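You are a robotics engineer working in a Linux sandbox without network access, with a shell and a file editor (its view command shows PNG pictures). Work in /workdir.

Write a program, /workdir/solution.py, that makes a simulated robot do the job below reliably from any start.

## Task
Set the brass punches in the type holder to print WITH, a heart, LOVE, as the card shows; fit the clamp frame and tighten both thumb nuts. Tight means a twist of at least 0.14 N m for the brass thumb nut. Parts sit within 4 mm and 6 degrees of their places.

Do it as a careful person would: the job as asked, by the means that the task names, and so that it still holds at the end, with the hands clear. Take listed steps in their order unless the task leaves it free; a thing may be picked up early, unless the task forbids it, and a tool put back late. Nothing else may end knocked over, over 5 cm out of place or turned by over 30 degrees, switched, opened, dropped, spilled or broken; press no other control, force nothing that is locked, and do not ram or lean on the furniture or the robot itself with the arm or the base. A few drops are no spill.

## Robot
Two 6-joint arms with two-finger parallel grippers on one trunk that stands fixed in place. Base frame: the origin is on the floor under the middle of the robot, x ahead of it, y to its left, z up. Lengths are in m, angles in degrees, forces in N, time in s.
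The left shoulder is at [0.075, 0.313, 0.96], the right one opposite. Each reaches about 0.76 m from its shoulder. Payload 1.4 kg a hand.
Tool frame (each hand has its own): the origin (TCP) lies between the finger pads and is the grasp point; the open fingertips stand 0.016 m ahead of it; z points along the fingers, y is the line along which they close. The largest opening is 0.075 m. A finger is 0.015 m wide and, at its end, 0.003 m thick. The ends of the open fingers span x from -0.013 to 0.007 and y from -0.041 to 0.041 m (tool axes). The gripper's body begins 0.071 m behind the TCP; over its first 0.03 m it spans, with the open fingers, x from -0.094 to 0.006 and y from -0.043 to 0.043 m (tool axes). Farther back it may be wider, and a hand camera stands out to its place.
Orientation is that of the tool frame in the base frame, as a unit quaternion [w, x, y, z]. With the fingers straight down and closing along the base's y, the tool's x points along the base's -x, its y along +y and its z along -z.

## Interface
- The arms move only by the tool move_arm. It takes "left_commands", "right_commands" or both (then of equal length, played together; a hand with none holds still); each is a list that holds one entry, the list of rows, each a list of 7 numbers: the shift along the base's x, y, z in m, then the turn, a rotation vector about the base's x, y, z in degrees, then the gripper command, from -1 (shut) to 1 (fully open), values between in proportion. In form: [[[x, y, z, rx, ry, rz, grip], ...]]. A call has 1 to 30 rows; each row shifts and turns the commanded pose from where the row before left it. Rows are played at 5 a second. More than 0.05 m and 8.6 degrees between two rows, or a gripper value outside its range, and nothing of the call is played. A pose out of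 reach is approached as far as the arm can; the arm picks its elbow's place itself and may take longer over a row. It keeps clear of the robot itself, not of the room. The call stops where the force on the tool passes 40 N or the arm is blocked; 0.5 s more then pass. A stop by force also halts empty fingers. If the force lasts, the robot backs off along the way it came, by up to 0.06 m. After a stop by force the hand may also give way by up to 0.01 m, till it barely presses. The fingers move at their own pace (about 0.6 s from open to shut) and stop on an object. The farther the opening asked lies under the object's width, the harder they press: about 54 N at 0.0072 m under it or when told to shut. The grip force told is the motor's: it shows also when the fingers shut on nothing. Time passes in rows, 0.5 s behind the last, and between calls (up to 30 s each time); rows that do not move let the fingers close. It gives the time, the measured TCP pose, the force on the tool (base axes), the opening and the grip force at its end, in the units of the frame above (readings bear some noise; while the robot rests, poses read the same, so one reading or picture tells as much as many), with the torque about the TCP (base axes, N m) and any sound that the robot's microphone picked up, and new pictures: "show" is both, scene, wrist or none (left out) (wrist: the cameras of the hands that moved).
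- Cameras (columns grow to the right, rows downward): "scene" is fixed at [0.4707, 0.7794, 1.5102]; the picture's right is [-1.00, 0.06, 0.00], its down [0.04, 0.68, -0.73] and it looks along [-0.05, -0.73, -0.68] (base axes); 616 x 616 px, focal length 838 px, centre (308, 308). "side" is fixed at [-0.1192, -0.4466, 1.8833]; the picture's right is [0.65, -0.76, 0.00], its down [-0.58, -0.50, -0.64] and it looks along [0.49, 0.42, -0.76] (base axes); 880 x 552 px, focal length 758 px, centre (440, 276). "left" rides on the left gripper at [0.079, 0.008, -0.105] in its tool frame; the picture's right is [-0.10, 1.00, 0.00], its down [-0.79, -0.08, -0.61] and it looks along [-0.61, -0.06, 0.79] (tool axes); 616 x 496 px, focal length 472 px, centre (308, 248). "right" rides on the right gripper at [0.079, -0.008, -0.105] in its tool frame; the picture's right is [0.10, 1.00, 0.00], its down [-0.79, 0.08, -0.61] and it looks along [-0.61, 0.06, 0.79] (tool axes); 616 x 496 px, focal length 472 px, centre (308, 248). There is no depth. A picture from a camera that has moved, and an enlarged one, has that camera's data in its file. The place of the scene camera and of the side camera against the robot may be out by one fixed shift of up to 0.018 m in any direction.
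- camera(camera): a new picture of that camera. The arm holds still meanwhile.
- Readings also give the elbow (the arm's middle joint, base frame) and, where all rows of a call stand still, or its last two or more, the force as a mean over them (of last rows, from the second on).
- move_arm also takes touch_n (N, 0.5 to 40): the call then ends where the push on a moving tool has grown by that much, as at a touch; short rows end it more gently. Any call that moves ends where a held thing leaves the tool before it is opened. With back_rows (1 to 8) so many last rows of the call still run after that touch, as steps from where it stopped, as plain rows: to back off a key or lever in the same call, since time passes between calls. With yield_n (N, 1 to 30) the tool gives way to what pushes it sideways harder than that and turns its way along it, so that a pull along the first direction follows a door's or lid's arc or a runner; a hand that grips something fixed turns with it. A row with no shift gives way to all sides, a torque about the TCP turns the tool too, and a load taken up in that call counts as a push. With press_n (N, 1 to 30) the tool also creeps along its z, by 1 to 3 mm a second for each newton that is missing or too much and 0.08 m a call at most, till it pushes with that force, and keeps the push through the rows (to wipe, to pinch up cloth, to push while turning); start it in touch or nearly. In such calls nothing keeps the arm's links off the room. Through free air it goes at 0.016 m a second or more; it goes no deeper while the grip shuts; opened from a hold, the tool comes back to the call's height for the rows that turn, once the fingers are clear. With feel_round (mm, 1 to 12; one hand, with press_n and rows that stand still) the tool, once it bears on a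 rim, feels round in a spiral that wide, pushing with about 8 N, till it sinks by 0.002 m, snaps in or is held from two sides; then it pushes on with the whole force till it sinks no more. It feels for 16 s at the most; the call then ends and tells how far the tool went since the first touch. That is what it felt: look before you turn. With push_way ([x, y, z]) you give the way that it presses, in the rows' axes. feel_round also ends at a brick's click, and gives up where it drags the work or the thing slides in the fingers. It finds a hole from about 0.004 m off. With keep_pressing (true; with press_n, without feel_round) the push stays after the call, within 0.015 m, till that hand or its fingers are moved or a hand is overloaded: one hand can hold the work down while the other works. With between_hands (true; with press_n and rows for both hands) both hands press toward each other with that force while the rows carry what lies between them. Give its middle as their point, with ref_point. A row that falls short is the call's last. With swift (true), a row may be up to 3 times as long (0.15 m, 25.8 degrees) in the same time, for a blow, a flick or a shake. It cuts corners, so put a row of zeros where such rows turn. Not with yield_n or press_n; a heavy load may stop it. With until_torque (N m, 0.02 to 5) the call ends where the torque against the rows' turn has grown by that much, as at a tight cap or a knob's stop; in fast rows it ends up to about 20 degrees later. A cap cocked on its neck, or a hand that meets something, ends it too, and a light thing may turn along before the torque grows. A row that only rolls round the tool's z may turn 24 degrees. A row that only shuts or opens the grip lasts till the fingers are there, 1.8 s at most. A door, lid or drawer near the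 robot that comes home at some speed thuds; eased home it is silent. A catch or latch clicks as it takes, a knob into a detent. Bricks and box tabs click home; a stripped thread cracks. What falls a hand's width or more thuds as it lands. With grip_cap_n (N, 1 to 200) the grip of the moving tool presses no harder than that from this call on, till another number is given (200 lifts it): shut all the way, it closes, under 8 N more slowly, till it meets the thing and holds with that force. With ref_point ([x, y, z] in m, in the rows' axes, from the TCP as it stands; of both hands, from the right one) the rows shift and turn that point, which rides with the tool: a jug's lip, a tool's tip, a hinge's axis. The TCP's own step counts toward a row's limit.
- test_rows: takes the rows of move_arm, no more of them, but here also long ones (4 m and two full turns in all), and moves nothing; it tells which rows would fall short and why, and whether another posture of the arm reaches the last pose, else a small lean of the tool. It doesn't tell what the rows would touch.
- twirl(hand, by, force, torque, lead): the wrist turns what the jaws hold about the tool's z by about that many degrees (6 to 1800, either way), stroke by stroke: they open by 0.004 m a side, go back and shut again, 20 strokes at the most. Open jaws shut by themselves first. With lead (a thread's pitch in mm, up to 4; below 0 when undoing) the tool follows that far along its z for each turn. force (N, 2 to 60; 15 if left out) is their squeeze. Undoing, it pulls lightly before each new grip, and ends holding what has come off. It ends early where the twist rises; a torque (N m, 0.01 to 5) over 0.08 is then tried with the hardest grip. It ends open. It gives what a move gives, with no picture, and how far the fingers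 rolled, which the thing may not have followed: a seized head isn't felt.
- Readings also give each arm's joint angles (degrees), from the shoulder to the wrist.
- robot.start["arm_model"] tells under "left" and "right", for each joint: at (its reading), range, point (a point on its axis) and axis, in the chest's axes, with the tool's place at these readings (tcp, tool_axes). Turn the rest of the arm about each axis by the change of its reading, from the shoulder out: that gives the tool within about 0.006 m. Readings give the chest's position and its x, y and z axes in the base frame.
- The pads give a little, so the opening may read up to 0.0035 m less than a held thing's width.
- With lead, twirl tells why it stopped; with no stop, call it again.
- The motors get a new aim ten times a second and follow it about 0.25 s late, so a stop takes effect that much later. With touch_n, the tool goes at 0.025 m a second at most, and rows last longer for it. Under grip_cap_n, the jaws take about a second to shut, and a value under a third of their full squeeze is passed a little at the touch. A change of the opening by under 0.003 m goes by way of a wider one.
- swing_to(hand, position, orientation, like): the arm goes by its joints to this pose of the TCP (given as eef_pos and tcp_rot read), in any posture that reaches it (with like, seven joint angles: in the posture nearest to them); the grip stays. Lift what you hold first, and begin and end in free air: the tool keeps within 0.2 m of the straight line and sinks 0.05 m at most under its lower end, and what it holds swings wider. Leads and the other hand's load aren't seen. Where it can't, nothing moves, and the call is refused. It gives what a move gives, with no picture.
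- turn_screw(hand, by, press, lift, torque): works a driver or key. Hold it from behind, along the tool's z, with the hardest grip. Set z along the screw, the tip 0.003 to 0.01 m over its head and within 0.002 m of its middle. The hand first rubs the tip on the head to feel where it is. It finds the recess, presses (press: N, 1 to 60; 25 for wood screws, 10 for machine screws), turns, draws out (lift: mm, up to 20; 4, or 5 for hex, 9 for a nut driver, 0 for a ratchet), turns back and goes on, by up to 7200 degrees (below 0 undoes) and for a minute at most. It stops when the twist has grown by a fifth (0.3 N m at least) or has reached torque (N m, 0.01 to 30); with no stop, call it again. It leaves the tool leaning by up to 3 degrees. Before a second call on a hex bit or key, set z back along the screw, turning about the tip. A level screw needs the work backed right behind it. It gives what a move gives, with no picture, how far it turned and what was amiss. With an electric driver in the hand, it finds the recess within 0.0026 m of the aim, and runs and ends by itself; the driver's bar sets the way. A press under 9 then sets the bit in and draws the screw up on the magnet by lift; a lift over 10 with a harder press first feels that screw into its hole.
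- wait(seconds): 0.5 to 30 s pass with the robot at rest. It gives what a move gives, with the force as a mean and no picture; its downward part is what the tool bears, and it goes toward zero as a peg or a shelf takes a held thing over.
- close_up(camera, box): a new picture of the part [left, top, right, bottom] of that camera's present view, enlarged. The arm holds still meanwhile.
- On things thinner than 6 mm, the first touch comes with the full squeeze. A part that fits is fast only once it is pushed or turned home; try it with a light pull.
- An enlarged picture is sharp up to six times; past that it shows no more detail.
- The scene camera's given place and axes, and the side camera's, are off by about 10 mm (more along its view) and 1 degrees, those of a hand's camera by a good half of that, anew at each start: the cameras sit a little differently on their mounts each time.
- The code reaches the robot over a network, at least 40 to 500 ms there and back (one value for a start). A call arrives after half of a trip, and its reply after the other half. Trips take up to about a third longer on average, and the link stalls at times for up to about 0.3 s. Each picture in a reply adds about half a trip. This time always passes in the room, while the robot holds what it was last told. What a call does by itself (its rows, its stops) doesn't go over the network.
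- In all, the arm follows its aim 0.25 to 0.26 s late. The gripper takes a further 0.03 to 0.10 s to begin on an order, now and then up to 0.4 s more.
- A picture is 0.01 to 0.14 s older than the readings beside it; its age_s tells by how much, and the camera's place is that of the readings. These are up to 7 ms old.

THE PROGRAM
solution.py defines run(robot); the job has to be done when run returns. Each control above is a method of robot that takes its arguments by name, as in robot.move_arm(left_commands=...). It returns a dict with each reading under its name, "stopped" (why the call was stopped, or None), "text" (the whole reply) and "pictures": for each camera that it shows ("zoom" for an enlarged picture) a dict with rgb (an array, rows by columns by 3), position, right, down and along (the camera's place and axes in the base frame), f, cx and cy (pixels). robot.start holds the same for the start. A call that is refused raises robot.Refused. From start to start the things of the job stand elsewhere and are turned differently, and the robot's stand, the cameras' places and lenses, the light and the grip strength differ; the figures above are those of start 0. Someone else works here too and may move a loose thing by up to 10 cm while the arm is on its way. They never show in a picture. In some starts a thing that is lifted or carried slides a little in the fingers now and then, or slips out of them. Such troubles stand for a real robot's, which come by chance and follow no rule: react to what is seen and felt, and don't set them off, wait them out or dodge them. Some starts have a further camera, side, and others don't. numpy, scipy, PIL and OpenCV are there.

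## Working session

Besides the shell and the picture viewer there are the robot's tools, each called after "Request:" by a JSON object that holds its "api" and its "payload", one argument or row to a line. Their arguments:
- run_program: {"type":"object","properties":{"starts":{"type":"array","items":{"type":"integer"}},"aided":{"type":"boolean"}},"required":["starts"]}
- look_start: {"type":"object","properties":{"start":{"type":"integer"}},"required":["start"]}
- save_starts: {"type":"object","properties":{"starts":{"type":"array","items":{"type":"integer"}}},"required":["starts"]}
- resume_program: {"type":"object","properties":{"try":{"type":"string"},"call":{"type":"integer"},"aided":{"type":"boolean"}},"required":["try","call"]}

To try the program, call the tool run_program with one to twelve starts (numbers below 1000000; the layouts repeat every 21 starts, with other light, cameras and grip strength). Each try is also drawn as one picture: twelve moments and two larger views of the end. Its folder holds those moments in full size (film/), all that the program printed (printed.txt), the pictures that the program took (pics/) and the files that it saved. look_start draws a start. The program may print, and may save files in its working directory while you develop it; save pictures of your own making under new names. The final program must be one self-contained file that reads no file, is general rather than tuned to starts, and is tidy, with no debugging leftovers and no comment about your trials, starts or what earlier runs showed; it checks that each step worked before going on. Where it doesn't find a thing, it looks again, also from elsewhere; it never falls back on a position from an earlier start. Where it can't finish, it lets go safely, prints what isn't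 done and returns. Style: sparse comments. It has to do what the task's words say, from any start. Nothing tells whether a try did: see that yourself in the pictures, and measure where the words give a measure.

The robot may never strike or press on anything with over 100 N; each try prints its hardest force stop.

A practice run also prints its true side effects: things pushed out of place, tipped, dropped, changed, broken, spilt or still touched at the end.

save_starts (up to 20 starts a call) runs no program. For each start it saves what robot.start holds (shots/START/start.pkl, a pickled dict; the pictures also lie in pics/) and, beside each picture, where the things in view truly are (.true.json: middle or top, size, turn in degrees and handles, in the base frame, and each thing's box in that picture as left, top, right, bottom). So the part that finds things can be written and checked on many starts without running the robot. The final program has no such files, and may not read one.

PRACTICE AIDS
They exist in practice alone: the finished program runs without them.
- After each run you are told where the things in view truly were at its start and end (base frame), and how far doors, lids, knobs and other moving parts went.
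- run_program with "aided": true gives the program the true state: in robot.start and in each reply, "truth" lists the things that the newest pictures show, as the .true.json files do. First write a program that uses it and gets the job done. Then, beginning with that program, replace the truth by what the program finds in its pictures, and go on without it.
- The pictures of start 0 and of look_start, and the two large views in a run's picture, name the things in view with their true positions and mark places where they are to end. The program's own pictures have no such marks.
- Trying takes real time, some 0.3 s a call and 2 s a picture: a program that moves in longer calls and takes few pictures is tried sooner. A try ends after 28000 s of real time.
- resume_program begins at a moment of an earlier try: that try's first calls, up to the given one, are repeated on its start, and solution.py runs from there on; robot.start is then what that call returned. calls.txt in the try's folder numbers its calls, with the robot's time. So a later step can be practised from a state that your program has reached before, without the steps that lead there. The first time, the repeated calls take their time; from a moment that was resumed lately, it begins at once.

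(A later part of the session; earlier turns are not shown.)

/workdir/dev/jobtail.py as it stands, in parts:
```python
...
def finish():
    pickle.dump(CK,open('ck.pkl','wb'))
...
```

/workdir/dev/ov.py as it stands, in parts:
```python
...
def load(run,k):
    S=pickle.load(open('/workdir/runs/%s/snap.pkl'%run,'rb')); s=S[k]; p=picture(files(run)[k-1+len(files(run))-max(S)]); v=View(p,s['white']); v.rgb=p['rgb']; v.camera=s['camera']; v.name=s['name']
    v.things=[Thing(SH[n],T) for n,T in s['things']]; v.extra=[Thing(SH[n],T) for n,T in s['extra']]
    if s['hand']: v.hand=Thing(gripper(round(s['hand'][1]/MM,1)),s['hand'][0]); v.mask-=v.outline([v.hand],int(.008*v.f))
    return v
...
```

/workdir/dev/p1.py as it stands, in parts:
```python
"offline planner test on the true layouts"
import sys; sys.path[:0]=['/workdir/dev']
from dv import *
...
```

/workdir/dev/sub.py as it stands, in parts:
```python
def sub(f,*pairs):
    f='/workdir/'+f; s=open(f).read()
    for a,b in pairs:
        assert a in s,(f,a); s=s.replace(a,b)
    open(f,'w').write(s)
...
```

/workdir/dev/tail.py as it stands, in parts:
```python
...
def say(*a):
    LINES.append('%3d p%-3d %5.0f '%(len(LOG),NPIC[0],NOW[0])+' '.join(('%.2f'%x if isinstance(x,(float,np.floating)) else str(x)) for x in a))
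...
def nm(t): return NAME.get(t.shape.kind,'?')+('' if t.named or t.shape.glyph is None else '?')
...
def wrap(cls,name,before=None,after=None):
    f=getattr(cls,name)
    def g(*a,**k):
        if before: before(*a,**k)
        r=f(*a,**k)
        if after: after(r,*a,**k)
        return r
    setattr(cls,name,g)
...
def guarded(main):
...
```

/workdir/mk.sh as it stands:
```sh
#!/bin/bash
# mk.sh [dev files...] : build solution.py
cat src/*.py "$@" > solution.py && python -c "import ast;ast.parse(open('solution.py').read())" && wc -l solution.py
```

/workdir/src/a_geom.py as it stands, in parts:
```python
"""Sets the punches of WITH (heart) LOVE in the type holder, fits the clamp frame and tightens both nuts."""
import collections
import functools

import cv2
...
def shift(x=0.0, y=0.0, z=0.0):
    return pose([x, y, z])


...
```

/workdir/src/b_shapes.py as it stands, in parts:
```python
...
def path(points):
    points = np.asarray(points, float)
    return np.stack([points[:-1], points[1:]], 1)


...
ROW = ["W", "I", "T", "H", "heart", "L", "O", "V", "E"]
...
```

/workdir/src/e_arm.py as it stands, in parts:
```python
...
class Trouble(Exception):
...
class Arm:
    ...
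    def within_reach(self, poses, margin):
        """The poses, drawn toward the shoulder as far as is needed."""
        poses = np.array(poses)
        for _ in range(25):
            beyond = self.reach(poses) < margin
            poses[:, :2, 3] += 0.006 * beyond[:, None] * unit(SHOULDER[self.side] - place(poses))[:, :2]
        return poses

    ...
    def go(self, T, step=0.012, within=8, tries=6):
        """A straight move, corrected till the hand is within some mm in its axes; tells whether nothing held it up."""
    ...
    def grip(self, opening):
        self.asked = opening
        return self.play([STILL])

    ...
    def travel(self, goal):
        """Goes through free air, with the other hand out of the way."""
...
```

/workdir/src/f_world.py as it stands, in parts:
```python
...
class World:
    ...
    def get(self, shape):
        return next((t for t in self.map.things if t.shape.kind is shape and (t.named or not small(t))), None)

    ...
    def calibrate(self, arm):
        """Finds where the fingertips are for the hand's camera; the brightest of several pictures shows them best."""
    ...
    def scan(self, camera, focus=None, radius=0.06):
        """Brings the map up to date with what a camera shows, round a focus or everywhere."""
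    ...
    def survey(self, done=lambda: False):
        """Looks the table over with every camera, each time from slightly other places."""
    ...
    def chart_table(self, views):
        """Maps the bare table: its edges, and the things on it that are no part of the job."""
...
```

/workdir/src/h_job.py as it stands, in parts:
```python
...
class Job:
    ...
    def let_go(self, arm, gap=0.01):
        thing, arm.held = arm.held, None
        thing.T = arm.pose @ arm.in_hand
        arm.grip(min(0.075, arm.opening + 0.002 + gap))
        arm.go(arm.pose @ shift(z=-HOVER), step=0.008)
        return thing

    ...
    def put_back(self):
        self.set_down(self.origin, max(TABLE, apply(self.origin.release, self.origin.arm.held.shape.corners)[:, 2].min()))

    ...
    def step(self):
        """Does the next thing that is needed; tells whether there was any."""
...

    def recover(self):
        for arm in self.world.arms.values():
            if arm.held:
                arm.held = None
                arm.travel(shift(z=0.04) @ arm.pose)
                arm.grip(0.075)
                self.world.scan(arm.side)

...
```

```bash
cd /workdir && cat src/c_view.py; cat dev/tail.py dev/jobtail.py dev/y2.py dev/y4.py dev/t.sh dev/sum.sh dev/n.sh
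```

```text
# ---------------------------------------------------------------- pictures

def sample(image, uv, border=cv2.BORDER_REPLICATE):
    uv = uv.astype(np.float32)
    return cv2.remap(image, uv[..., 0], uv[..., 1], cv2.INTER_LINEAR, borderMode=border)


def blur(image, sigma):
    return cv2.GaussianBlur(image, (0, 0), sigma)


def ramp(value, low, high):
    return np.clip((value - low) / (high - low), 0, 1)


def table_white(rgb):
    pixels = rgb[::3, ::3].reshape(-1, 3).astype(np.float32)
    pale = pixels[np.ptp(pixels, axis=1) <= np.maximum(0.35 * pixels.max(1), np.ptp(pixels, axis=1).min())]
    return np.median(pale[pale.sum(1) >= np.percentile(pale.sum(1), 85)], 0) + 1


def camera_of(picture):
    u, _, vt = np.linalg.svd(np.c_[picture["right"], picture["down"], picture["along"]])
    return pose(picture["position"], u @ vt)


class Thing:
    def __init__(self, shape, T, floor=TABLE):
        self.shape, self.T, self.floor, self.named, self.moves = shape, T, floor, False, 0

    @property
    def middle(self):
        return apply(self.T, self.shape.middle)

    def distance(self, P):
        return self.shape.distance(apply(inv(self.T), P))


class Lens:
    """A camera's pose and optics, and the known things that may stand in its way."""

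    def __init__(self, picture):
        self.camera, self.hand, self.things = camera_of(picture), None, []
        self.f, self.centre = picture["f"], A([picture["cx"], picture["cy"]]) - 0.5
        self.size = A(np.shape(picture["rgb"])[1::-1])

    @property
    def eye(self):
        return place(self.camera)

    def project(self, P):
        d = (P - self.eye) @ self.camera[:3, :3]
        return self.centre + self.f * d[..., :2] / np.maximum(d[..., 2:], 1e-3)

    def on_plane(self, uv, z):
        ray = np.concatenate([(uv - self.centre) / self.f, np.ones(uv.shape[:-1] + (1,))], -1) @ self.camera[:3, :3].T
        return self.eye + ray * (z - self.eye[2]) / np.minimum(ray[..., 2:], -1e-3)

    def scale(self, p):
        return self.f / norm(p - self.eye, axis=-1)

    def inside(self, P, border=3):
        uv = self.project(P)
        return ((uv > border) & (uv < self.size - 1 - border)).all(-1)

    def shows(self, P, but=None):
        seen = self.inside(P)
        for thing in self.things + [self.hand] * bool(self.hand):
            gap = norm(np.cross(unit(P - self.eye), thing.middle - self.eye), axis=-1).min(initial=1)
            if thing is not but and gap < thing.shape.radius:
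                back = inv(thing.T)
                margin = 8e-4 if thing is self.hand else -3e-4
                seen &= ~thing.shape.hides(apply(back, P), apply(back, self.eye), margin)
        return seen

    def share(self, thing):
        return self.shows(apply(thing.T, thing.shape.edges(apply(inv(thing.T), self.eye))[0]), thing).mean()


class View(Lens):
    def __init__(self, picture, white):
        super().__init__(picture)
        smooth = blur(np.asarray(picture["rgb"], np.float32), 0.7)
        self.lab = cv2.cvtColor(smooth / 255, cv2.COLOR_RGB2Lab)
        r, g, b = np.moveaxis(smooth / np.float32(white) + 0.02, 2, 0)
        strength, hue = 1 - b / r, (g - b) / np.maximum(r - b, 0.02)
        self.light = (r + g) / 2
        self.brass = np.maximum(ramp(strength, 0.36, 0.5) * ramp(hue, 0.52, 0.6),
                                ramp(strength, 0.74, 0.82) * ramp(hue, 0.38, 0.46))
        self.wood = ramp((1.8 * r - 3 * g + 1.2 * b) / r, 0.1, 0.2) * ramp(strength, 0.12, 0.2)
        self.plain = ramp(abs(strength), 0.25, 0.18) * ramp(self.light, 0.5, 0.62)
        self.steel = ramp(strength, 0.2, 0.12) * ramp(self.light, 0.7, 0.55)
        self.mask = np.ones_like(self.light)

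    def outline(self, things, margin=0):
        image = np.zeros_like(self.light)
        for corners in (apply(thing.T, solid) for thing in things for solid in thing.shape.solids):
            cv2.fillConvexPoly(image, cv2.convexHull(np.int32(np.clip(self.project(corners), -9e3, 9e3))), 1)
        return cv2.dilate(image, np.ones((2 * margin + 1,) * 2))

    def brass_spots(self, known=()):
        """Places where brass shows that none of the known things accounts for, the largest first."""
        rest = self.brass * self.mask * (1 - self.outline(known, int(0.003 * self.f / (self.eye[2] - TABLE))))
        found = cv2.morphologyEx((rest > 0.6).astype(np.uint8), cv2.MORPH_OPEN, np.ones((2, 2)))
        _, _, stats, middles = cv2.connectedComponentsWithStats(found)
        spots = self.on_plane(middles[1:], TABLE + 0.012)
        areas = stats[1:, 4] / self.scale(spots) ** 2
        near = (abs(spots[:, 0] - 0.5) < 0.32) & (abs(spots[:, 1]) < 0.65)
        return [spots[k] for k in np.argsort(-areas) if near[k] and 50e-6 < areas[k] < 4000e-6]


def search(view, guesses, centre, radius, cell):
    """Slides each (shape, pose) over the level plane round the centre; gives (score, shape, pose), best first."""
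    half = int(1.5 * max(shape.radius for shape, _ in guesses) / cell) + 2
    free = int(radius / cell)
    steps = np.arange(-half - free, half + free + 1) * cell
    uv = view.project(centre + np.dstack([*np.meshgrid(steps, steps), np.zeros((len(steps),) * 2)]))
    softness = max(0.3, 0.5 * cell * view.scale(centre))
    lab = blur(sample(blur(view.lab, softness), uv), 0.6)
    gx, gy = np.gradient(lab, axis=1), np.gradient(lab, axis=0)
    field = np.dstack([(gx * gx - gy * gy).sum(2), (2 * gx * gy).sum(2)]) / ((gx * gx + gy * gy).sum(2)[..., None] + 5)
    valid = sample(view.mask, uv, cv2.BORDER_CONSTANT)[..., None]
    tint = sample(blur(getattr(view, guesses[0][0].colour), softness), uv) - 0.5
    image = np.float32(np.dstack([blur(field * valid, 0.7), tint]) * valid)
    cells = lambda P: (view.on_plane(view.project(P), centre[2]) - centre)[:, :2] / cell + half
    results = []
    for shape, T in guesses:
        eye = apply(inv(T), view.eye)
        P, pieces, _ = shape.edges(eye, letter=False)
        at = cells(apply(T, P))
        d = cells(apply(T, P + pieces)) - at
        template = np.zeros((2 * half + 1,) * 2 + (3,), np.float32)
        u, v = np.clip(at.round().astype(int), 0, 2 * half).T
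        across = np.c_[d[:, 1] ** 2 - d[:, 0] ** 2, -2 * d[:, 0] * d[:, 1], 0 * u]
        np.add.at(template, (v, u), across / (norm(d, axis=1)[:, None] + 1e-9))
        template[..., 2] = shape.coat(eye, lambda P: cells(apply(T, P)), template.shape[:2]) * cell / shape.grain
        match = cv2.matchTemplate(image, template, cv2.TM_CCORR)
        _, score, _, (u, v) = cv2.minMaxLoc(match)
        results.append((score * cell, shape, shift((u - free) * cell, (v - free) * cell) @ T))
    return sorted(results, key=lambda r: -r[0])


def nearest_edges(view, uv, across, pale_left, reach):
    """For each point, the offset in pixels to the likeliest edge across it, and how clear that edge is."""
    steps = np.arange(-reach - 2, reach + 3)
    along = across[:, ::-1] * [-1, 1]
    profile = sum(sample(view.lab, uv[:, None] + steps[:, None] * across[:, None] + k * along[:, None])
                  for k in (-1.5, 0, 1.5)) / 3
    change = (profile[:, 2:] - profile[:, :-2]) / 2
    size = norm(change, axis=2) * ~(pale_left[:, None] & (change[..., 0] < 0))
    before, peak, after = size[:, :-2], size[:, 1:-1], size[:, 2:]
    merit = (peak >= before) * (peak > after) * peak / (peak + 2.5) * np.exp(-(steps[2:-2] / (0.85 * reach)) ** 2)
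    best = np.arange(len(uv)), merit.argmax(1)
    a, b, c = before[best], peak[best], after[best]
    offset = steps[2:-2][best[1]] + np.clip(0.5 * (a - c) / np.minimum(a - 2 * b + c, -1e-6), -0.5, 0.5)
    return offset, (merit[best] > 0) * b * b / (b * b + 1.5 ** 2)


FREE = np.repeat([0.05, 0.6], 3)


class Fit(Thing):
    """A shape fitted to the edges in a view, with the measures of how well it fits."""

    def __init__(self, view, shape, T, reach=0.002, but=None, letter=True, freedom=FREE, axes=np.eye(3)):
        super().__init__(shape, T)
        self.support = self.length = self.share = self.tint = self.letter = self.score = 0.0
        scale = view.scale(self.middle)
        first = max(4.0, reach * scale)
        tether = np.kron(np.eye(2), axes) / freedom
        prior, trust = tether @ tether.T, shape.trust / (0.7 + 900 / scale) ** 2
        damping = np.diag(trust * np.repeat([1e4, 30], 3))
        for pixels in np.geomspace(first, 3, 3 + int(np.log2(first))).round().astype(int):
            P, pieces, pale_left = shape.edges(apply(inv(self.T), view.eye), letter)
            seen = view.shows(apply(self.T, P), but)
            if seen.sum() < 15:
                return
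            P, pieces, pale_left = P[seen], pieces[seen], pale_left[seen]
            uv = view.project(apply(self.T, P))
            d = view.project(apply(self.T, P + pieces)) - uv
            across = unit(d[:, ::-1] * [1, -1])
            offset, clear = nearest_edges(view, uv, across, pale_left, pixels)
            aim = uv + offset[:, None] * across
            for _ in range(3):
                points = apply(self.T, P)
                miss = ((aim - view.project(points)) * across).sum(1)
                c = (points - view.eye) @ view.camera[:3, :3]
                pull = np.c_[across, -(across * c[:, :2]).sum(1) / c[:, 2]] * view.f / c[:, 2:] @ view.camera[:3, :3].T
                J = np.c_[pull, np.cross(points - place(self.T), pull)]
                weight = trust * clear / (1 + (miss / max(0.7, 0.2 * pixels)) ** 2) ** 2
                normal = J.T @ (J * weight[:, None])
                force = J.T @ (weight * miss) + prior @ between(self.T, T)
                self.T = nudged(self.T, np.linalg.solve(normal + prior + damping, force))
        hit, lengths = clear * (abs(miss) < 1 + shape.rough * scale), norm(d, axis=1) / scale
        self.length, self.share = hit @ lengths, seen.mean()
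        self.support = self.length / lengths.sum()
        self.score = (hit - 0.35) @ lengths
        sight = self.middle - view.eye
        depth = np.r_[sight * min(0.015, 0.0008 * norm(sight) / shape.radius), 0, 0, 0]
        self.covariance = inv(normal + np.diag([1e2] * 3 + [4] * 3)) + np.outer(depth, depth)
        if shape.colour:
            self.weigh_colour(view, but, letter)

    def weigh_colour(self, view, but, letter):
        eye = apply(inv(self.T), view.eye)
        if letter and self.shape.faces(eye):
            self.letter = read_letter(view, self, but)[0]
        coat = self.shape.coat(eye, lambda P: view.project(apply(self.T, P)), view.mask.shape) * view.mask
        agreement = coat * (getattr(view, self.shape.colour) - 0.5)
        self.tint = 0.5 + min([agreement[part].mean() for part in (coat > 0, coat < 0) if part.any()], default=-0.5)
        self.score += agreement.sum() / view.scale(self.middle) ** 2 / self.shape.grain + 0.15 * self.letter ** 3


def read_letter(view, thing, but=None, slack=(0, 0)):
    """Correlation of a punch's face, as seen, with its letter, and the pose within the slack that gives it."""
    cell, shape = 3e-4, thing.shape
    half = A([width_of(shape) / 2 / cell - 1, 0.0082 / cell]).astype(int)
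    face = lambda a, b: np.dstack(np.meshgrid(np.arange(-a, a + 1) * cell, np.arange(-b, b + 1) * cell, 0.024))
    seen = np.float32(sample(view.light, view.project(apply(thing.T, face(*half + slack)))))
    P = face(*half)
    letter = np.zeros(P.shape[:2], np.float32)
    cv2.fillPoly(letter, [np.int32(16 * (g * MM / cell + half)) for g in shape.glyph], 1, shift=4)
    sight = P - apply(inv(thing.T), view.eye)
    use = (abs((P - sight * 0.002 / sight[..., 2:])[..., :2]) < (half + [0, 2]) * cell).all(-1) | (letter > 0)
    use &= view.shows(apply(thing.T, P.reshape(-1, 3)), but).reshape(use.shape)
    if use.mean() < 0.4:
        return 0.0, thing.T
    letter = blur(letter, max(1.0, 1 / (cell * view.scale(thing.middle))))
    match = cv2.matchTemplate(seen, letter, cv2.TM_CCOEFF_NORMED, mask=np.float32(use))
    _, best, _, at = cv2.minMaxLoc(np.nan_to_num(match, posinf=0))
    return best, thing.T @ shift(*(A(at) - slack) * cell)


def by_letter(view, shape, T, but):
    return [read_letter(view, Thing(shape, T), but, (14, 8))[1]] if shape.faces(apply(inv(T), view.eye)) else []


def resting(shape, R, at):
    """The shape, so turned, with its lowest corner on the table and its middle over a place."""
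    return pose([*(at - R @ shape.middle)[:2], TABLE - (shape.corners @ R.T)[:, 2].min()], R)


def punch_guesses(at, tilts, turns):
    return [(PUNCHES[k], resting(PUNCHES[k], rot(yaw * Z) @ rot(t), at))
            for k in "ILTHNW" for t in tilts for yaw in range(0, turns, 10)]


def best_of(fits):
    return max(fits, key=lambda f: f.score)


def polished(view, fit, but=None):
    if fit.letter < 0.7 or fit.support > 0.8:
        return fit
    rocked = [fit.T @ shift(z=0.024) @ turn(axis, 9) @ shift(z=-0.024) for axis in (X, -X, Y, -Y)]
    return best_of([fit] + [Fit(view, fit.shape, T, but=but) for T in rocked])


def name_punch(view, fit):
    """Tries the letters, and so the widths, on a fitted punch."""
    if fit.shape.faces(apply(inv(fit.T), view.eye)):
        options = [(*read_letter(view, Thing(shape, fit.T @ turn(Z, flip)), slack=(14, 5)), shape)
                   for shape in PUNCHES.values() for flip in (0, 180)]
    else:
        options = [(-abs(width_of(shape) - width_of(fit.shape)), fit.T, shape) for shape in PUNCHES.values()]
    options.sort(key=lambda o: -o[0])
    return polished(view, best_of(Fit(view, shape, T, 0.0012) for _, T, shape in options[:5]))


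def believable(fit):
    return (fit.letter > 0.85 and fit.support > 0.45) or (fit.support > 0.62 and fit.tint > 0.7 and fit.share > 0.6)


def recognise(view, at, radius=0.02):
    """The nut or punch that shows best near a place."""
    best = Fit(view, *search(view, [(NUT, resting(NUT, np.eye(3), at))], at, radius, MM)[0][1:])
    stages = (([0 * X], 180), ([90 * Y, 104 * X, 32 * X, 32 * Y], 360),
              ([23 * (X + Y), 23 * (X - Y), 60 * X, 60 * Y], 360))
    for tilts, turns in stages:
        if believable(best) and best.support > 0.62 and (best.shape is NUT or best.letter > 0.88 or tilt(best.T) > 75):
            break
        found = search(view, punch_guesses(at, tilts, turns), at, radius, MM)[:14]
        fits = sorted((Fit(view, shape, T, letter=False) for _, shape, T in found), key=lambda f: -f.score)
        best = best_of([best] + [name_punch(view, fit) for fit in fits[:2]])
    return best


def refit(view, shape, poses, radius, but, freedom):
    """The best fit of a shape within a radius of some poses that share a place."""
    cell = np.clip(radius / 40, MM, 3 * MM)
    found = search(view, [(shape, T) for T in poses], apply(poses[0], shape.middle), radius, cell)
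    starts = [pose(view.eye + (place(T) - view.eye) * k, T[:3, :3]) for _, _, T in found[:2 + 2 * (radius > 0.05)]
              for k in ((0.97, 1, 1.03) if freedom[2] > 0.007 and shape.radius > 0.05 else (1,))]
    starts += poses[:1] + by_letter(view, shape, poses[0], but)
    return best_of(Fit(view, shape, T, 2 * cell, but, freedom=freedom) for T in starts)


def find_fingers(view, opening):
    """Fits the dark fingertips in a view whose camera is given in the tool's frame."""
    shape = gripper(opening)
    P, pieces = shape.dots
    across = unit(np.cross(P - view.eye, pieces)) * np.sign(P[:, 1:2]) * 0.0012
    offsets = grid(*[np.arange(-0.0165, 0.017, 0.0015)] * 3)
    shade = blur(np.sqrt(view.light), 1.5)
    outside, inside = (sample(shade, view.project(offsets[:, None] + (P + k * across)[::2])) for k in (1, -1))
    best = offsets[(outside - inside).mean(1).argmax()]
    return Fit(view, shape, pose(best), freedom=np.repeat([0.05, 0.008], 3))




# ================================================================ development only
import pickle, time, traceback
np.set_printoptions(linewidth=200,suppress=True,precision=4)
NAME={v:k for k,v in PUNCHES.items()}; NAME.update({NUT:'nut',HOLDER:'holder',FRAME:'frame',BOARD:'board',CARD:'card',REST:'rest'})
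LOG=[]; LINES=[]; NPIC=[0]; NOW=[0.]
def say(*a):
    LINES.append('%3d p%-3d %5.0f '%(len(LOG),NPIC[0],NOW[0])+' '.join(('%.2f'%x if isinstance(x,(float,np.floating)) else str(x)) for x in a))
def mm(v): return np.round(np.asarray(v)*1e3,1)
def nm(t): return NAME.get(t.shape.kind,'?')+('' if t.named or t.shape.glyph is None else '?')
def ps(T): return '%s yaw %.1f tilt %.1f'%(mm(place(T)),heading(T[:3,0]),tilt(T))
class Spy:
    def __init__(s,r): s.r=r; s.start=r.start; s.Refused=r.Refused
    def __getattr__(s,n):
        def call(**k):
            try: r=getattr(s.r,n)(**k)
            except s.Refused as e: LOG.append((n,k,{'refused':str(e)})); say('REFUSED',n,str(e)[:200]); raise
            LOG.append((n,k,{a:({c:{x:y for x,y in p.items() if x!='rgb'} for c,p in b.items()} if a=='pictures' else b) for a,b in r.items()}))
            NPIC[0]+=len(r.get('pictures') or {}); NOW[0]=r.get('t',NOW[0])
            ex=[l for l in r['text'].split('\n') if l.strip() and not l.startswith(('t:','left_','right_','chest','zoom','The picture')) and 'joints allow' not in l and n not in('close_up','camera')]
            if ex or r.get('stopped'): say('   ##',n,r.get('stopped'),[e[:420] for e in ex if not e.startswith("stopped")])
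            return r
        return call
def wrap(cls,name,before=None,after=None):
    f=getattr(cls,name)
    def g(*a,**k):
        if before: before(*a,**k)
        r=f(*a,**k)
        if after: after(r,*a,**k)
        return r
    setattr(cls,name,g)
WORLD=[]
wrap(World,'__init__',after=lambda r,s,*a: WORLD.append(s))
wrap(World,'record',before=lambda s,v,t,f: setattr(s,'_was',(t.T.copy(),t in s.map.things)),after=lambda r,s,v,t,f: (f.shape.radius>.03 or not s._was[1] or norm(place(t.T)-place(s._was[0]))>.001) and say('  saw' if s._was[1] else '  NEW',v.name[0],nm(t),ps(t.T),'d',mm(place(t.T)-place(s._was[0])),'sup',f.support,'tint',f.tint,'let',float(f.letter),'sh',f.share))
wrap(World,'track',after=lambda r,s,v,t,least=0: r or least or say('  miss',v.name[0],nm(t)))
wrap(World,'calibrate',after=lambda r,s,a: say('mount',a.side,mm(place(a.mount)-place(a.given_mount)),rotvec(a.mount@inv(a.given_mount)).round(2)))
def dump():
    w=WORLD[-1]
    for t in w.map.things: say('MAP',nm(t),ps(t.T))
    for h in SHOULDER:
        e=w.map.of(h); say(h,'dq',np.degrees(e[:6]).round(1),'sag',(e[6:12]*1e3).round(1),'shift',mm(e[18:21]),'cam',np.degrees(e[21:24]).round(2),'foot',mm(e[24:27]),np.degrees(e[27:29]).round(1),'link',mm(e[30:]))
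def guarded(main):
    def run(robot):
        t0=time.process_time()
        try: main(Spy(robot))
        except Exception: print(traceback.format_exc()[-900:]); say(traceback.format_exc())
        finally:
            if WORLD: dump()
            if getattr(robot,'replay',False) is not True:
                open('trace.txt','w').write('\n'.join(LINES)+'\n'); pickle.dump((LOG,{k:v for k,v in robot.start.items()}),open('log.pkl','wb')); pickle.dump(SNAP,open('snap.pkl','wb'))
            print('calls',len(LOG),'pics',NPIC[0],'t',NOW[0],'cpu %.0f'%(time.process_time()-t0))
    return run
SNAP={}
def snap(v,extra=()):
    w=WORLD[-1]; w.aim(v)
    SNAP[v.index]=dict(camera=v.camera,name=v.name,white=w.white[v.name],hand=v.hand and (v.hand.T,v.opening),things=[(NAME.get(t.shape.kind),t.T.copy()) for t in v.things],extra=[(NAME.get(t.shape.kind),t.T.copy()) for t in extra])
def _viewed(v,s,*a,**k): v.index=NPIC[0]; snap(v)
wrap(World,'view',after=_viewed)
wrap(World,'scan',after=lambda v,s,*a,**k: snap(v))
wrap(World,'measure',after=lambda r,s,v,*a,**k: snap(v,[s.last_fit]))
import io
JOB=[]; CK={}
SHAPES={id(k):v for k,v in NAME.items()}
def freeze(job):
    class P(pickle.Pickler):
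        def persistent_id(s,o):
            if isinstance(o,Shape) and (o.kind is o): return SHAPES.get(id(o),'x')
            if isinstance(o,Spy): return 'robot'
            if isinstance(o,type) and o.__name__ in CLASSES: return 'cls'+o.__name__
    b=io.BytesIO(); P(b).dump(job); return b.getvalue()
CLASSES={c.__name__:c for c in (Job,World,Map,Arm,Planner,Thing,Fit,Plan,Shape)}
def thaw(data,robot):
    class U(pickle.Unpickler):
        def persistent_load(s,k): return robot if k=='robot' else CLASSES[k[3:]] if k.startswith('cls') else {v:q for q,v in NAME.items()}.get(k)
    return U(io.BytesIO(data)).load()
def gs(p,t): return '%s lean %.0f slant %.0f w%.1f sp%.0f k%d c%.2f'%(p.arm.side,180-tilt(t.T@p.grasp.pick),norm(rotvec(p.grasp.pick@inv(p.grasp.hold))),p.grasp.width*1e3,p.spread*1e3,p.grasp.kind,p.cost)
def checkpoint(job):
    job.world.last_fit=None; CK[BASE[0]+len(LOG)]=freeze(job); say('CK',BASE[0]+len(LOG))
BASE=[0]
wrap(Job,'step',before=checkpoint)
wrap(Job,'take',before=lambda s,t,p: say('TAKE',nm(t),ps(t.T),gs(p,t),'' if p.release is None else '-> '+ps(p.release)),after=lambda r,s,t,p: say('  took' if r else '  NOT TAKEN','op',p.arm.opening*1e3))
wrap(Job,'check_hold',before=lambda s,a,v: setattr(s,'_ih',a.in_hand),after=lambda r,s,a,v: say('  hold',r,'d',mm(place(a.in_hand)-place(s._ih)),rotvec(a.in_hand@inv(s._ih)).round(1),'sup',s.world.last_fit.support,'let',float(s.world.last_fit.letter),'sh',s.world.last_fit.share))
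wrap(Job,'set_punch',before=lambda s,p,h: say('SET',nm(p)),after=lambda r,s,p,h: say('  set',nm(p),ps(s.world.fitted[p]) if p in s.world.fitted else 'FAILED '+ps(inv(h.T)@p.T)))
wrap(Job,'recover',before=lambda s: say('SLIPPED'))
wrap(Job,'put_back',before=lambda s: say('PUT BACK'))
wrap(Job,'confirm_frame',after=lambda r,s,a,f,h,seat: say('  frame',s.world.clamped,ps(inv(h.T)@s.world.last_fit.T),s.world.last_fit.support))
wrap(Planner,'choose_bench',after=lambda r,s: say('BENCH',ps(s.bench.T),r))
def _rel(a):
    h=a.world.holder
    return '' if not (a.held and h and h.distance(place(a.pose))<.04) else 'in holder %s %s'%(mm(place(inv(h.T)@a.pose@a.in_hand)),rotvec(inv(h.T)@a.pose@a.in_hand).round(1))
wrap(Arm,'go',before=lambda a,T,*x,**k: setattr(a,'_n',len(LOG)),after=lambda r,a,T,*x,**k: say('    go',r,'n',len(LOG)-a._n,'err',mm(place(a.pose)-place(T)),'%.1f'%norm(rotvec(a.pose@inv(T))),'F',a.force.round(),_rel(a)))
wrap(Arm,'push',after=lambda r,a,*d,**k: say('    push',mm(d[0]),len(d),'F',a.force.round(),_rel(a)))
def finish():
    pickle.dump(CK,open('ck.pkl','wb'))
def resumed(robot,run,call):
    job=thaw(pickle.load(open('/workdir/runs/%s/ck.pkl'%run,'rb'))[call],robot); BASE[0]=call; WORLD.append(job.world)
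    job.world.__dict__.setdefault('clamped',False); job.__dict__.setdefault('twists',collections.Counter()); job.__dict__.setdefault('misses',collections.Counter())
    for a in job.world.arms.values():
        a.ahead=a.ahead if len(getattr(a,'ahead',[]))==6 else STILL
        if a.side+'_eef_pos' in robot.start: a.note(robot.start)
    return job
wrap(Job,'check_row',after=lambda r,s,h: say('  row',len(s.row),mm([T[0,3] for _,T in s.seats])))
def truth(word):
    T=next((r[2]['truth'] for r in LOG[::-1] if r[2].get('truth')),[])
    return [(t['name'],t.get('centre'),t.get('yaw'),t.get('tilt')) for t in T if word in t['name']]
def _nutsay(r,s,h,stud):
    w=s.world; f=w.last_fit
    say('  NUT',stud,r,'holder',w.last_seen,ps(h.T),'fit',mm(place(inv(h.T)@f.T)),'sup',f.support,'tw',s.twists[stud],[t[1:3] for t in truth('nut') if t[1][2]>.775])
wrap(Job,'sight_nut',after=_nutsay)
def _fol(r,a,poses,*x,**k):
    if 'until_torque' in k or (a.held and a.held.shape is NUT and len(poses)==1 and x==(0.003,)): say('    follow',k,r['stopped'],'err',mm(place(a.pose)-place(poses[-1])),'left %.0f'%norm(rotvec(a.pose@inv(poses[-1]))),'F',a.force.round(),r[a.side+'_moment'],'op',a.opening*1e3,_rel(a))
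wrap(Arm,'follow',after=_fol)
def main(robot):
    job=Job(robot)
    try:
        job.begin(); job.work(lambda: len(LOG)<1100)
        checkpoint(job)
    finally: finish()
run=guarded(main)
def probe(job):
    "dev only: torque at which each nut starts to move"
    arm=job.right; h=job.world.holder
    for stud in job.nuts:
        way=job.stroke(h,stud,NUT_SEAT)@NUT_GRIP; T=way[len(way)//2]; arm.asked=.034
        arm.travel(T@shift(z=-HOVER)); job.sight_nut(h,stud); arm.go(T@shift(z=-.02),within=2); arm.go(T,within=1,tries=3); arm.grip(0)
        for k in range(6):
            r=arm.play([np.r_[0,0,0,arm.read[:3,2]]*1.2,STILL,STILL]); say('PROBE',stud,r['right_moment'][2],[t[2] for t in truth('nut')],joints('right',arm.read)[5])
        arm.grip(.034); arm.go(arm.pose@shift(z=-HOVER))
def main(robot):
    job=resumed(robot,'018_start1',593)
    try:
        job.work(lambda: len(LOG)<520); checkpoint(job); probe(job)
    finally: finish()
run=guarded(main)
#!/bin/bash
# t.sh RUN [skip] [n] : trace without routine sightings
grep -v "MAP\| dq \|saw . holder\|saw . board\|saw . card\|miss . card\|miss . board" runs/$1/trace.txt | tail -n +${2:-1} | head -${3:-70} | cut -c1-${4:-420}
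#!/bin/bash
grep -E "BENCH|TAKE|SLIP|PUT BACK|  set |  frame|##|REFUSED|Error|Trouble|hold False|go False|NUT" /workdir/runs/$1/trace.txt | sed -E 's/ +/ /g; s/ tilt 0\.[0-9]//g; s/\.[0-9]+ / /g' | cut -c1-${2:-150}
#!/bin/bash
# n.sh RUN : compact trace of the frame and nut stage
awk '/ row 9/{f=1} f' runs/$1/trace.txt | grep -v "MAP\| dq \|saw . \|miss . \|CK\|    go True\|## move_arm stopped\|took op\|push \[ 0.  0. 28" | sed 's/stopped in row \([0-9]*\) ([a-z]* hand): the torque grew by the amount asked; the commanded pose is now the measured one/STOP\1/; s/holder True .* fit/fit/; s/{.*}//; s/(\[0\.[0-9]*, -\?0\.[0-9]*, /(/g' | cut -c9-${2:-150}
```

```bash
cd /workdir && ls runs | tail -30 | tr '\n' ' '; python - <<'E'
import pickle,numpy as np
LOG,st=pickle.load(open('runs/030_start1/log.pkl','rb'))
last={}
for n,k,r in LOG:
    for t in r.get('truth') or []:
        last[t['name']]=t
for k,t in last.items():
    if 'nut' in k or 'holder' in k or 'frame' in k or 'punch' in k: print(k,t.get('centre'),t.get('yaw'),t.get('size'))
E
grep "NUT" runs/030_start1/trace.txt | sed -n '1p;5p;12p;20p;26p;32p' | cut -c1-260
```

```text
011_start17 011_start19 011_start2 011_start4 011_start7 012_start0 013_start0 013_start17 013_start3 013_start5 014_start0 015_start1 015_start8 016_start1 017_start0 017_start1 018_start0 018_start1 019_start1 020_start1 021_start1 022_start1 023_start1 024_start1 025_start1 026_start1 027_start1 028_start1 029_start1 030_start1 type holder [0.404, -0.264, 0.775] 78.0 [0.226, 0.048, 0.03]
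letter w punch [0.392, -0.32, 0.782] -102.0 [0.022, 0.026, 0.024]
letter i punch [0.396, -0.305, 0.782] -102.0 [0.009, 0.026, 0.024]
letter t punch [0.398, -0.294, 0.782] -102.0 [0.014, 0.026, 0.024]
letter h punch [0.401, -0.279, 0.782] 78.0 [0.016, 0.026, 0.024]
heart punch [0.405, -0.263, 0.782] -102.0 [0.016, 0.026, 0.024]
letter l punch [0.408, -0.249, 0.782] -102.0 [0.012, 0.026, 0.024]
letter o punch [0.411, -0.235, 0.782] 78.0 [0.018, 0.026, 0.024]
letter v punch [0.414, -0.219, 0.782] -102.0 [0.015, 0.026, 0.024]
letter e punch [0.417, -0.205, 0.782] -102.0 [0.013, 0.026, 0.024]
clamp frame [0.404, -0.264, 0.778] -103.0 [0.226, 0.044, 0.004]
brass thumb nut [0.383, -0.361, 0.786] 123.0 [0.022, 0.021, 0.011]
frame rest [0.349, -0.13, 0.766] -93.0 [0.18, 0.048, 0.012]
letter n punch [0.418, 0.081, 0.78] -90.0 [0.02, 0.026, 0.024]
letter f punch [0.48, 0.081, 0.78] -90.0 [0.011, 0.026, 0.024]
162 p17   1135   NUT 100.20 True holder True [ 408.6 -263.3  760. ] yaw -101.9 tilt 0.0 fit [100.8   0.3  26.8] sup 0.94 tw 0 [([0.424, -0.165, 0.792], 172.0), ([0.382, -0.361, 0.792], 121.0)]
196 p21   1210   NUT 100.20 True holder True [ 409.3 -265.6  760. ] yaw -102.4 tilt 0.0 fit [100.9   0.5  24.2] sup 0.93 tw 0 [([0.424, -0.165, 0.792], 172.0), ([0.383, -0.361, 0.789], -96.0)]
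259 p28   1348   NUT -100.20 True holder True [ 409.  -265.8  760. ] yaw -101.8 tilt 0.0 fit [-101.5    1.2   24.8] sup 0.92 tw 0 [([0.424, -0.165, 0.79], -168.0), ([0.383, -0.361, 0.786], 82.0)]
330 p36   1507   NUT 100.20 True holder True [ 409.7 -265.6  760. ] yaw -102.3 tilt 0.0 fit [100.6   0.3  20.6] sup 0.92 tw 0 [([0.424, -0.165, 0.786], -18.0), ([0.383, -0.361, 0.786], 144.0)]
384 p42   1590   NUT -100.20 True holder True [ 410.4 -265.9  760. ] yaw -102.4 tilt 0.0 fit [-101.2   -0.7   21.4] sup 0.93 tw 2 [([0.425, -0.165, 0.786], -112.0), ([0.383, -0.361, 0.786], 124.0)]
```

```bash
cd /workdir && ./bk.sh pre_run && python - <<'E'
import sys; sys.path[:0]=['/workdir/dev']
from sub import *
s=open('src/h_job.py').read()
i=s.index('    def recover(self):')
s=s[:i]+'''    def recover(self, arm):
        """Frees a hand after a mishap: what it still holds goes back, what it lost is looked for."""
        if arm.opening > arm.least:
            return self.put_back()
        arm.held = None
        arm.go(arm.within_reach([shift(z=0.04) @ arm.pose], 1)[0])
        arm.grip(0.075)
        self.world.scan(arm.side)

    def begin(self):
        for arm in self.world.arms.values():
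            self.world.calibrate(arm)
        self.world.chart_table(self.world.survey())

    def work(self, more=lambda: True):
        troubles, surveyed = 0, 0
        for _ in range(260):
            try:
                for arm in self.world.arms.values():
                    if arm.held:
                        self.recover(arm)
                if surveyed < troubles:
                    surveyed = troubles
                    self.world.survey()
                if not more() or not self.step():
                    return
            except Slipped:
                pass
            except (Trouble, self.robot.Refused):
                troubles += 1
                if troubles > 4:
                    raise
        raise Trouble("too many tries came to nothing")

    def undone(self):
        punches = ["the punches " + " ".join(ROW[len(self.row):])] * (len(self.row) < len(ROW))
        loose = 2 - sum(self.twists[stud] > 0 for stud in self.nuts)
        return punches + ["the clamp frame"] * (not self.world.clamped) + ["%d of the nuts" % loose] * (loose > 0)

    def withdraw(self):
        for arm in self.world.arms.values():
            with contextlib.suppress(Trouble, self.robot.Refused):
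                if arm.held:
                    self.recover(arm)
            with contextlib.suppress(Trouble, self.robot.Refused):
                if arm.held:
                    self.let_go(arm)
                arm.travel(arm.home)


def run(robot):
    job = Job(robot)
    try:
        job.begin()
        job.work()
    except (Trouble, robot.Refused) as trouble:
        print("Stopped: %s." % trouble)
    job.withdraw()
    print("Not done: %s." % ", ".join(job.undone()) if job.undone() else "The type is set and both nuts are tight.")
'''
open('src/h_job.py','w').write(s)
sub('src/a_geom.py',('import collections\n','import collections\nimport contextlib\n'))
sub('dev/jobtail.py',("wrap(Job,'recover',before=lambda s: say('SLIPPED'))","wrap(Job,'recover',before=lambda s,a: say('SLIPPED/RECOVER',a.side,nm(a.held),'op',a.opening*1e3))\nwrap(Trouble,'__init__',before=lambda s,*a: say('TROUBLE',*a))\nwrap(World,'survey',before=lambda s,*a: say('SURVEY'))"))
open('dev/y2.py','w').write('''_run=run
def main(robot):
    try: _run(robot)
    finally: finish()
run=guarded(main)
''')
E
cat dev/sub.py; sed -i 's/Error|Trouble|/Error|TROUBLE|SURVEY|/' dev/sum.sh; cat dev/replay.py | head -50; cat dev/p1.py
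```

```text
def sub(f,*pairs):
    f='/workdir/'+f; s=open(f).read()
    for a,b in pairs:
        assert a in s,(f,a); s=s.replace(a,b)
    open(f,'w').write(s)
def cut(f,a,b,new):
    f='/workdir/'+f; s=open(f).read(); i=s.index(a); j=s.index(b,i) if b else len(s); open(f,'w').write(s[:i]+new+s[j:])
"replay.py RUN DEVFILE : approximate offline replay of a run's pictures through the present src"
import sys; sys.path[:0]=['/workdir/dev']
import dv,glob,pickle,json,cv2,numpy as np
class Replay:
    replay=True
    class Refused(Exception): pass
    def __init__(s,run):
        s.log,s.start=pickle.load(open(run+'/log.pkl','rb'))
        fs=[f for f in sorted(glob.glob(run+'/pics/*.png'),key=lambda f:int(f.split('/')[-1].split('_')[0])) if '/000_' not in f]
        s.file={k:f for k,f in zip([k for k,c in enumerate(s.log) if c[2].get('pictures')],fs)}; s.k=-1
    def pic(s,k):
        p=dict(list(s.log[k][2]['pictures'].values())[0]); p['rgb']=cv2.imread(s.file[k])[...,::-1].copy(); return p
    def nxt(s): return next((k for k in range(s.k+1,len(s.log)) if s.log[k][0]=='camera'),len(s.log))
    def move_arm(s,**kw): return next(s.log[k][2] for k in range(s.nxt()-1,-1,-1) if s.log[k][0]=='move_arm')
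    def camera(s,camera):
        s.k=s.nxt(); assert s.log[s.k][1]['camera']==camera
        return dict(s.log[s.k][2],pictures={camera:s.pic(s.k)})
    def close_up(s,camera,box):
        ks=[k for k in range(s.k,s.nxt()) if s.log[k][0]=='close_up']; b=np.array(box,float)
        d=[abs(np.array(s.log[k][1]['box'])-b).max()/(b[2]-b[0]) for k in ks]
        if d and min(d)<.25: p=s.pic(ks[int(np.argmin(d))])
        else:
            p=s.pic(s.k); z=p['rgb'].shape[1]/(b[2]-b[0])
            p.update(rgb=cv2.resize(p['rgb'][box[1]:box[3],box[0]:box[2]],None,fx=z,fy=z,interpolation=cv2.INTER_CUBIC),f=p['f']*z,cx=(p['cx']-b[0])*z,cy=(p['cy']-b[1])*z)
        return dict(text='',pictures={'zoom':p})
def load(*files):
    g={}; exec(compile(dv.build('/workdir/dev/tail.py',*files),'sol','exec'),g); return g
if __name__=='__main__':
    g=load(sys.argv[2]); r=Replay(sys.argv[1]); g['run'](r); open('/workdir/v/trace%s.txt'%sys.argv[1].split('start')[-1],'w').write('\n'.join(g['LINES'])+'\n')
    T={}
    for c in r.log:
        for t in c[2].get('truth',[]): T[(t['name'],round(t['centre'][1],2))]=t
    w=g['WORLD'][-1]; E=[]
    for t in w.map.things:
        n=g['nm'](t).strip('?'); c=[q for q in T.values() if n.lower() in q['name'].split() and 'rest' not in q['name']]
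        if c: q=min(c,key=lambda q:np.linalg.norm(q['centre']-t.middle)); E.append((g['nm'](t),t.middle-q['centre'],g['tilt'](t.T)-q['tilt'],(g['heading'](t.T[:3,0])-q['yaw']+90)%180-90,t.middle))
    M=np.array([np.r_[np.c_[np.eye(2),[-e[4][1],e[4][0]]]] for e in E if len(e[0])<3]).reshape(-1,3); k=np.linalg.lstsq(M,np.array([e[1][:2] for e in E if len(e[0])<3]).ravel(),rcond=None)[0]
    print('shift',(k*[1e3,1e3,57.3]).round(1),' '.join('%s(%.0f,%.0f,%.0f|t%.0f y%.0f)'%(e[0],*(e[1]-[k[0]-k[2]*e[4][1],k[1]+k[2]*e[4][0],0])*1e3,e[2],e[3]*(e[0]!='nut')) for e in E),'| misses',sum('miss' in l for l in g['LINES']),'things',len(w.map.things))
"offline planner test on the true layouts"
import sys; sys.path[:0]=['/workdir/dev']
from dv import *
KEY={'type holder':HOLDER,'clamp frame':FRAME,'brass thumb nut':NUT,'type board':BOARD,'setting card':CARD,'heart punch':PUNCHES['heart']}
KEY.update({'letter %s punch'%k.lower():v for k,v in PUNCHES.items()})
def layout(s,seed=0):
    rng=np.random.default_rng(seed+s); L={}
    for f in [f for q in (s,) for f in glob.glob('/workdir/shots/%d/pics/*.true.json'%q)]:
        for t in json.load(open(f))['things']: L[next((k for k in L if k[0]==t['name'] and (k[0]!='brass thumb nut' or norm(A(k[1])-t['centre'])<.02)),(t['name'],tuple(t['centre'])))]=t
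    class R: start=pickle.load(open('/workdir/shots/%d/start.pkl'%s,'rb'))
    w=World(R)
    for t in L.values():
        sh=KEY.get(t['name'])
        if not sh: continue
        c=A(t['centre']); yaw=t['yaw']
        if sh in (HOLDER,FRAME): yaw=yaw%180-180
        R_=rot(yaw*Z)
        if t['tilt']>20: R_=rot(rng.uniform(0,360)*Z)@rot(t['tilt']*(X if t['tilt']>95 else Y))
        T=grounded(sh,pose(c-R_@sh.middle,R_),max(TABLE,t['foot_top_z'][0]))
        th=Thing(sh,T); th.named=t['tilt']<60; w.map.put(th,T)
        if sh is FRAME: w.rest=Thing(REST,T@shift(z=-.012))
    n=w.get(PUNCHES['N']); b=w.get(BOARD)
    if not b and n: w.map.put(Thing(BOARD,None),flat(n.T[0,3],n.T[1,3]+.019,90))
    b=w.get(BOARD)
    if not b: w.map.put(Thing(BOARD,None),flat(w.get(HOLDER).T[0,3]-.06,w.get(HOLDER).T[1,3]+.22,90)); b=w.get(BOARD)
    bx,by=b.T[:2,3]
    for k,d in (('N',(0,-.019)),('F',(.062,-.02)),('A',(.06,.055))):
        if not w.get(PUNCHES[k]): th=Thing(PUNCHES[k],None); th.named=True; w.map.put(th,flat(bx+d[0],by+d[1],90,.768))
    for t in w.things:
        if small(t) and tilt(t.T)>20:
            c=t.middle; Ts=[about(c,turn(Z,a))@t.T for a in rng.uniform(0,360,40)]
            r=[w.room(apply(T,t.shape.dots[0]),[t]).min() for T in Ts]
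            t.T=Ts[int(np.argmax(np.minimum(r,0.0005)))]
    if not w.get(CARD): w.map.put(Thing(CARD,None),flat(bx+.06,by-.44,-90))
    cx,cy=np.meshgrid(*(CORNER[k]+CELL*np.arange(CELLS[1-k]) for k in (0,1)))
    w.to_edge=np.clip(np.minimum(cx-(bx-.135),cy-(by-.55)),0,1); w.to_clutter=np.clip(bx+.15-cx,0,1)
    return w
def gs(p,t): 
    T=t.T@p.grasp.pick; return '%s%.0f°%s'%(p.arm.side[0],180-tilt(T),'' if abs(p.grasp.pick-p.grasp.hold).max()<1e-6 else 's%.0f'%norm(rotvec(p.grasp.pick@inv(p.grasp.hold))))
def do_shuttle(pl,t,out):
    p=pl.shuttle(t)
    if not p: out.append('NONE'); return False
    out.append(gs(p,t)+'(%.1f)'%p.cost); T=p.release
    if tilt(T)<45: T=flat(*T[:2,3],heading(T[:3,0])); t.named=True
    t.T=T; return True
if __name__=='__main__':
  for s in map(int,sys.argv[1:]):
    w=layout(s)
    if not w: print(s,'no board'); continue
    pl=Planner(w); t0=time.time(); out=[]
    try: c=pl.choose_bench()
    except Exception as e: print(s,'BENCH',repr(e)); continue
    h=w.get(HOLDER); B=pl.bench.T
    out.append('b(%.2f %.2f) bench %.3f %.3f %.0f c%.1f'%(*w.get(BOARD).T[:2,3],*B[:2,3],heading(B[:3,0]),c))
    loose,m=pl.in_the_way(B[None])
    for t,k in zip(loose,m[0]):
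        if k: out.append('clear '+NAME[t.shape]); do_shuttle(pl,t,out)
    if B is not h.T and norm(B-h.T)>1e-5:
        p=pl.transfer(h,B); out.append('HOLDER '+(gs(p,h)+' w%.0f'%(p.grasp.width*1e3) if p else 'NONE')); h.T=B
    todo=[t for k in ROW for t in w.things if t.shape is PUNCHES[k]]+[t for t in w.things if t.shape is NUT]
    for t in todo:
        out.append('|'+NAME[t.shape]+('' if tilt(t.T)<20 else '/%.0f'%tilt(t.T)))
        for k in range(4):
            if (t.named or t.shape is NUT) and tilt(t.T)<15 and pl.holds(w.arms['right'],t,fitting_grasps(t.shape)): w.map.remove(t); break
            if not do_shuttle(pl,t,out): break
        else: out.append('STUCK')
    f=w.get(FRAME); p=pl.transfer(f,B@shift(z=.026)); out.append('FRAME '+(gs(p,f)+'(%.1f)'%p.cost if p else 'NONE'))
    print(s,len(todo),' '.join(out),'%.0fs'%(time.time()-t0),flush=True)
```

```bash
cd /workdir && ./mk.sh dev/tail.py dev/jobtail.py dev/y2.py && python -c "
import runpy; runpy.run_path('solution.py')"
```

```text
2067 solution.py
```

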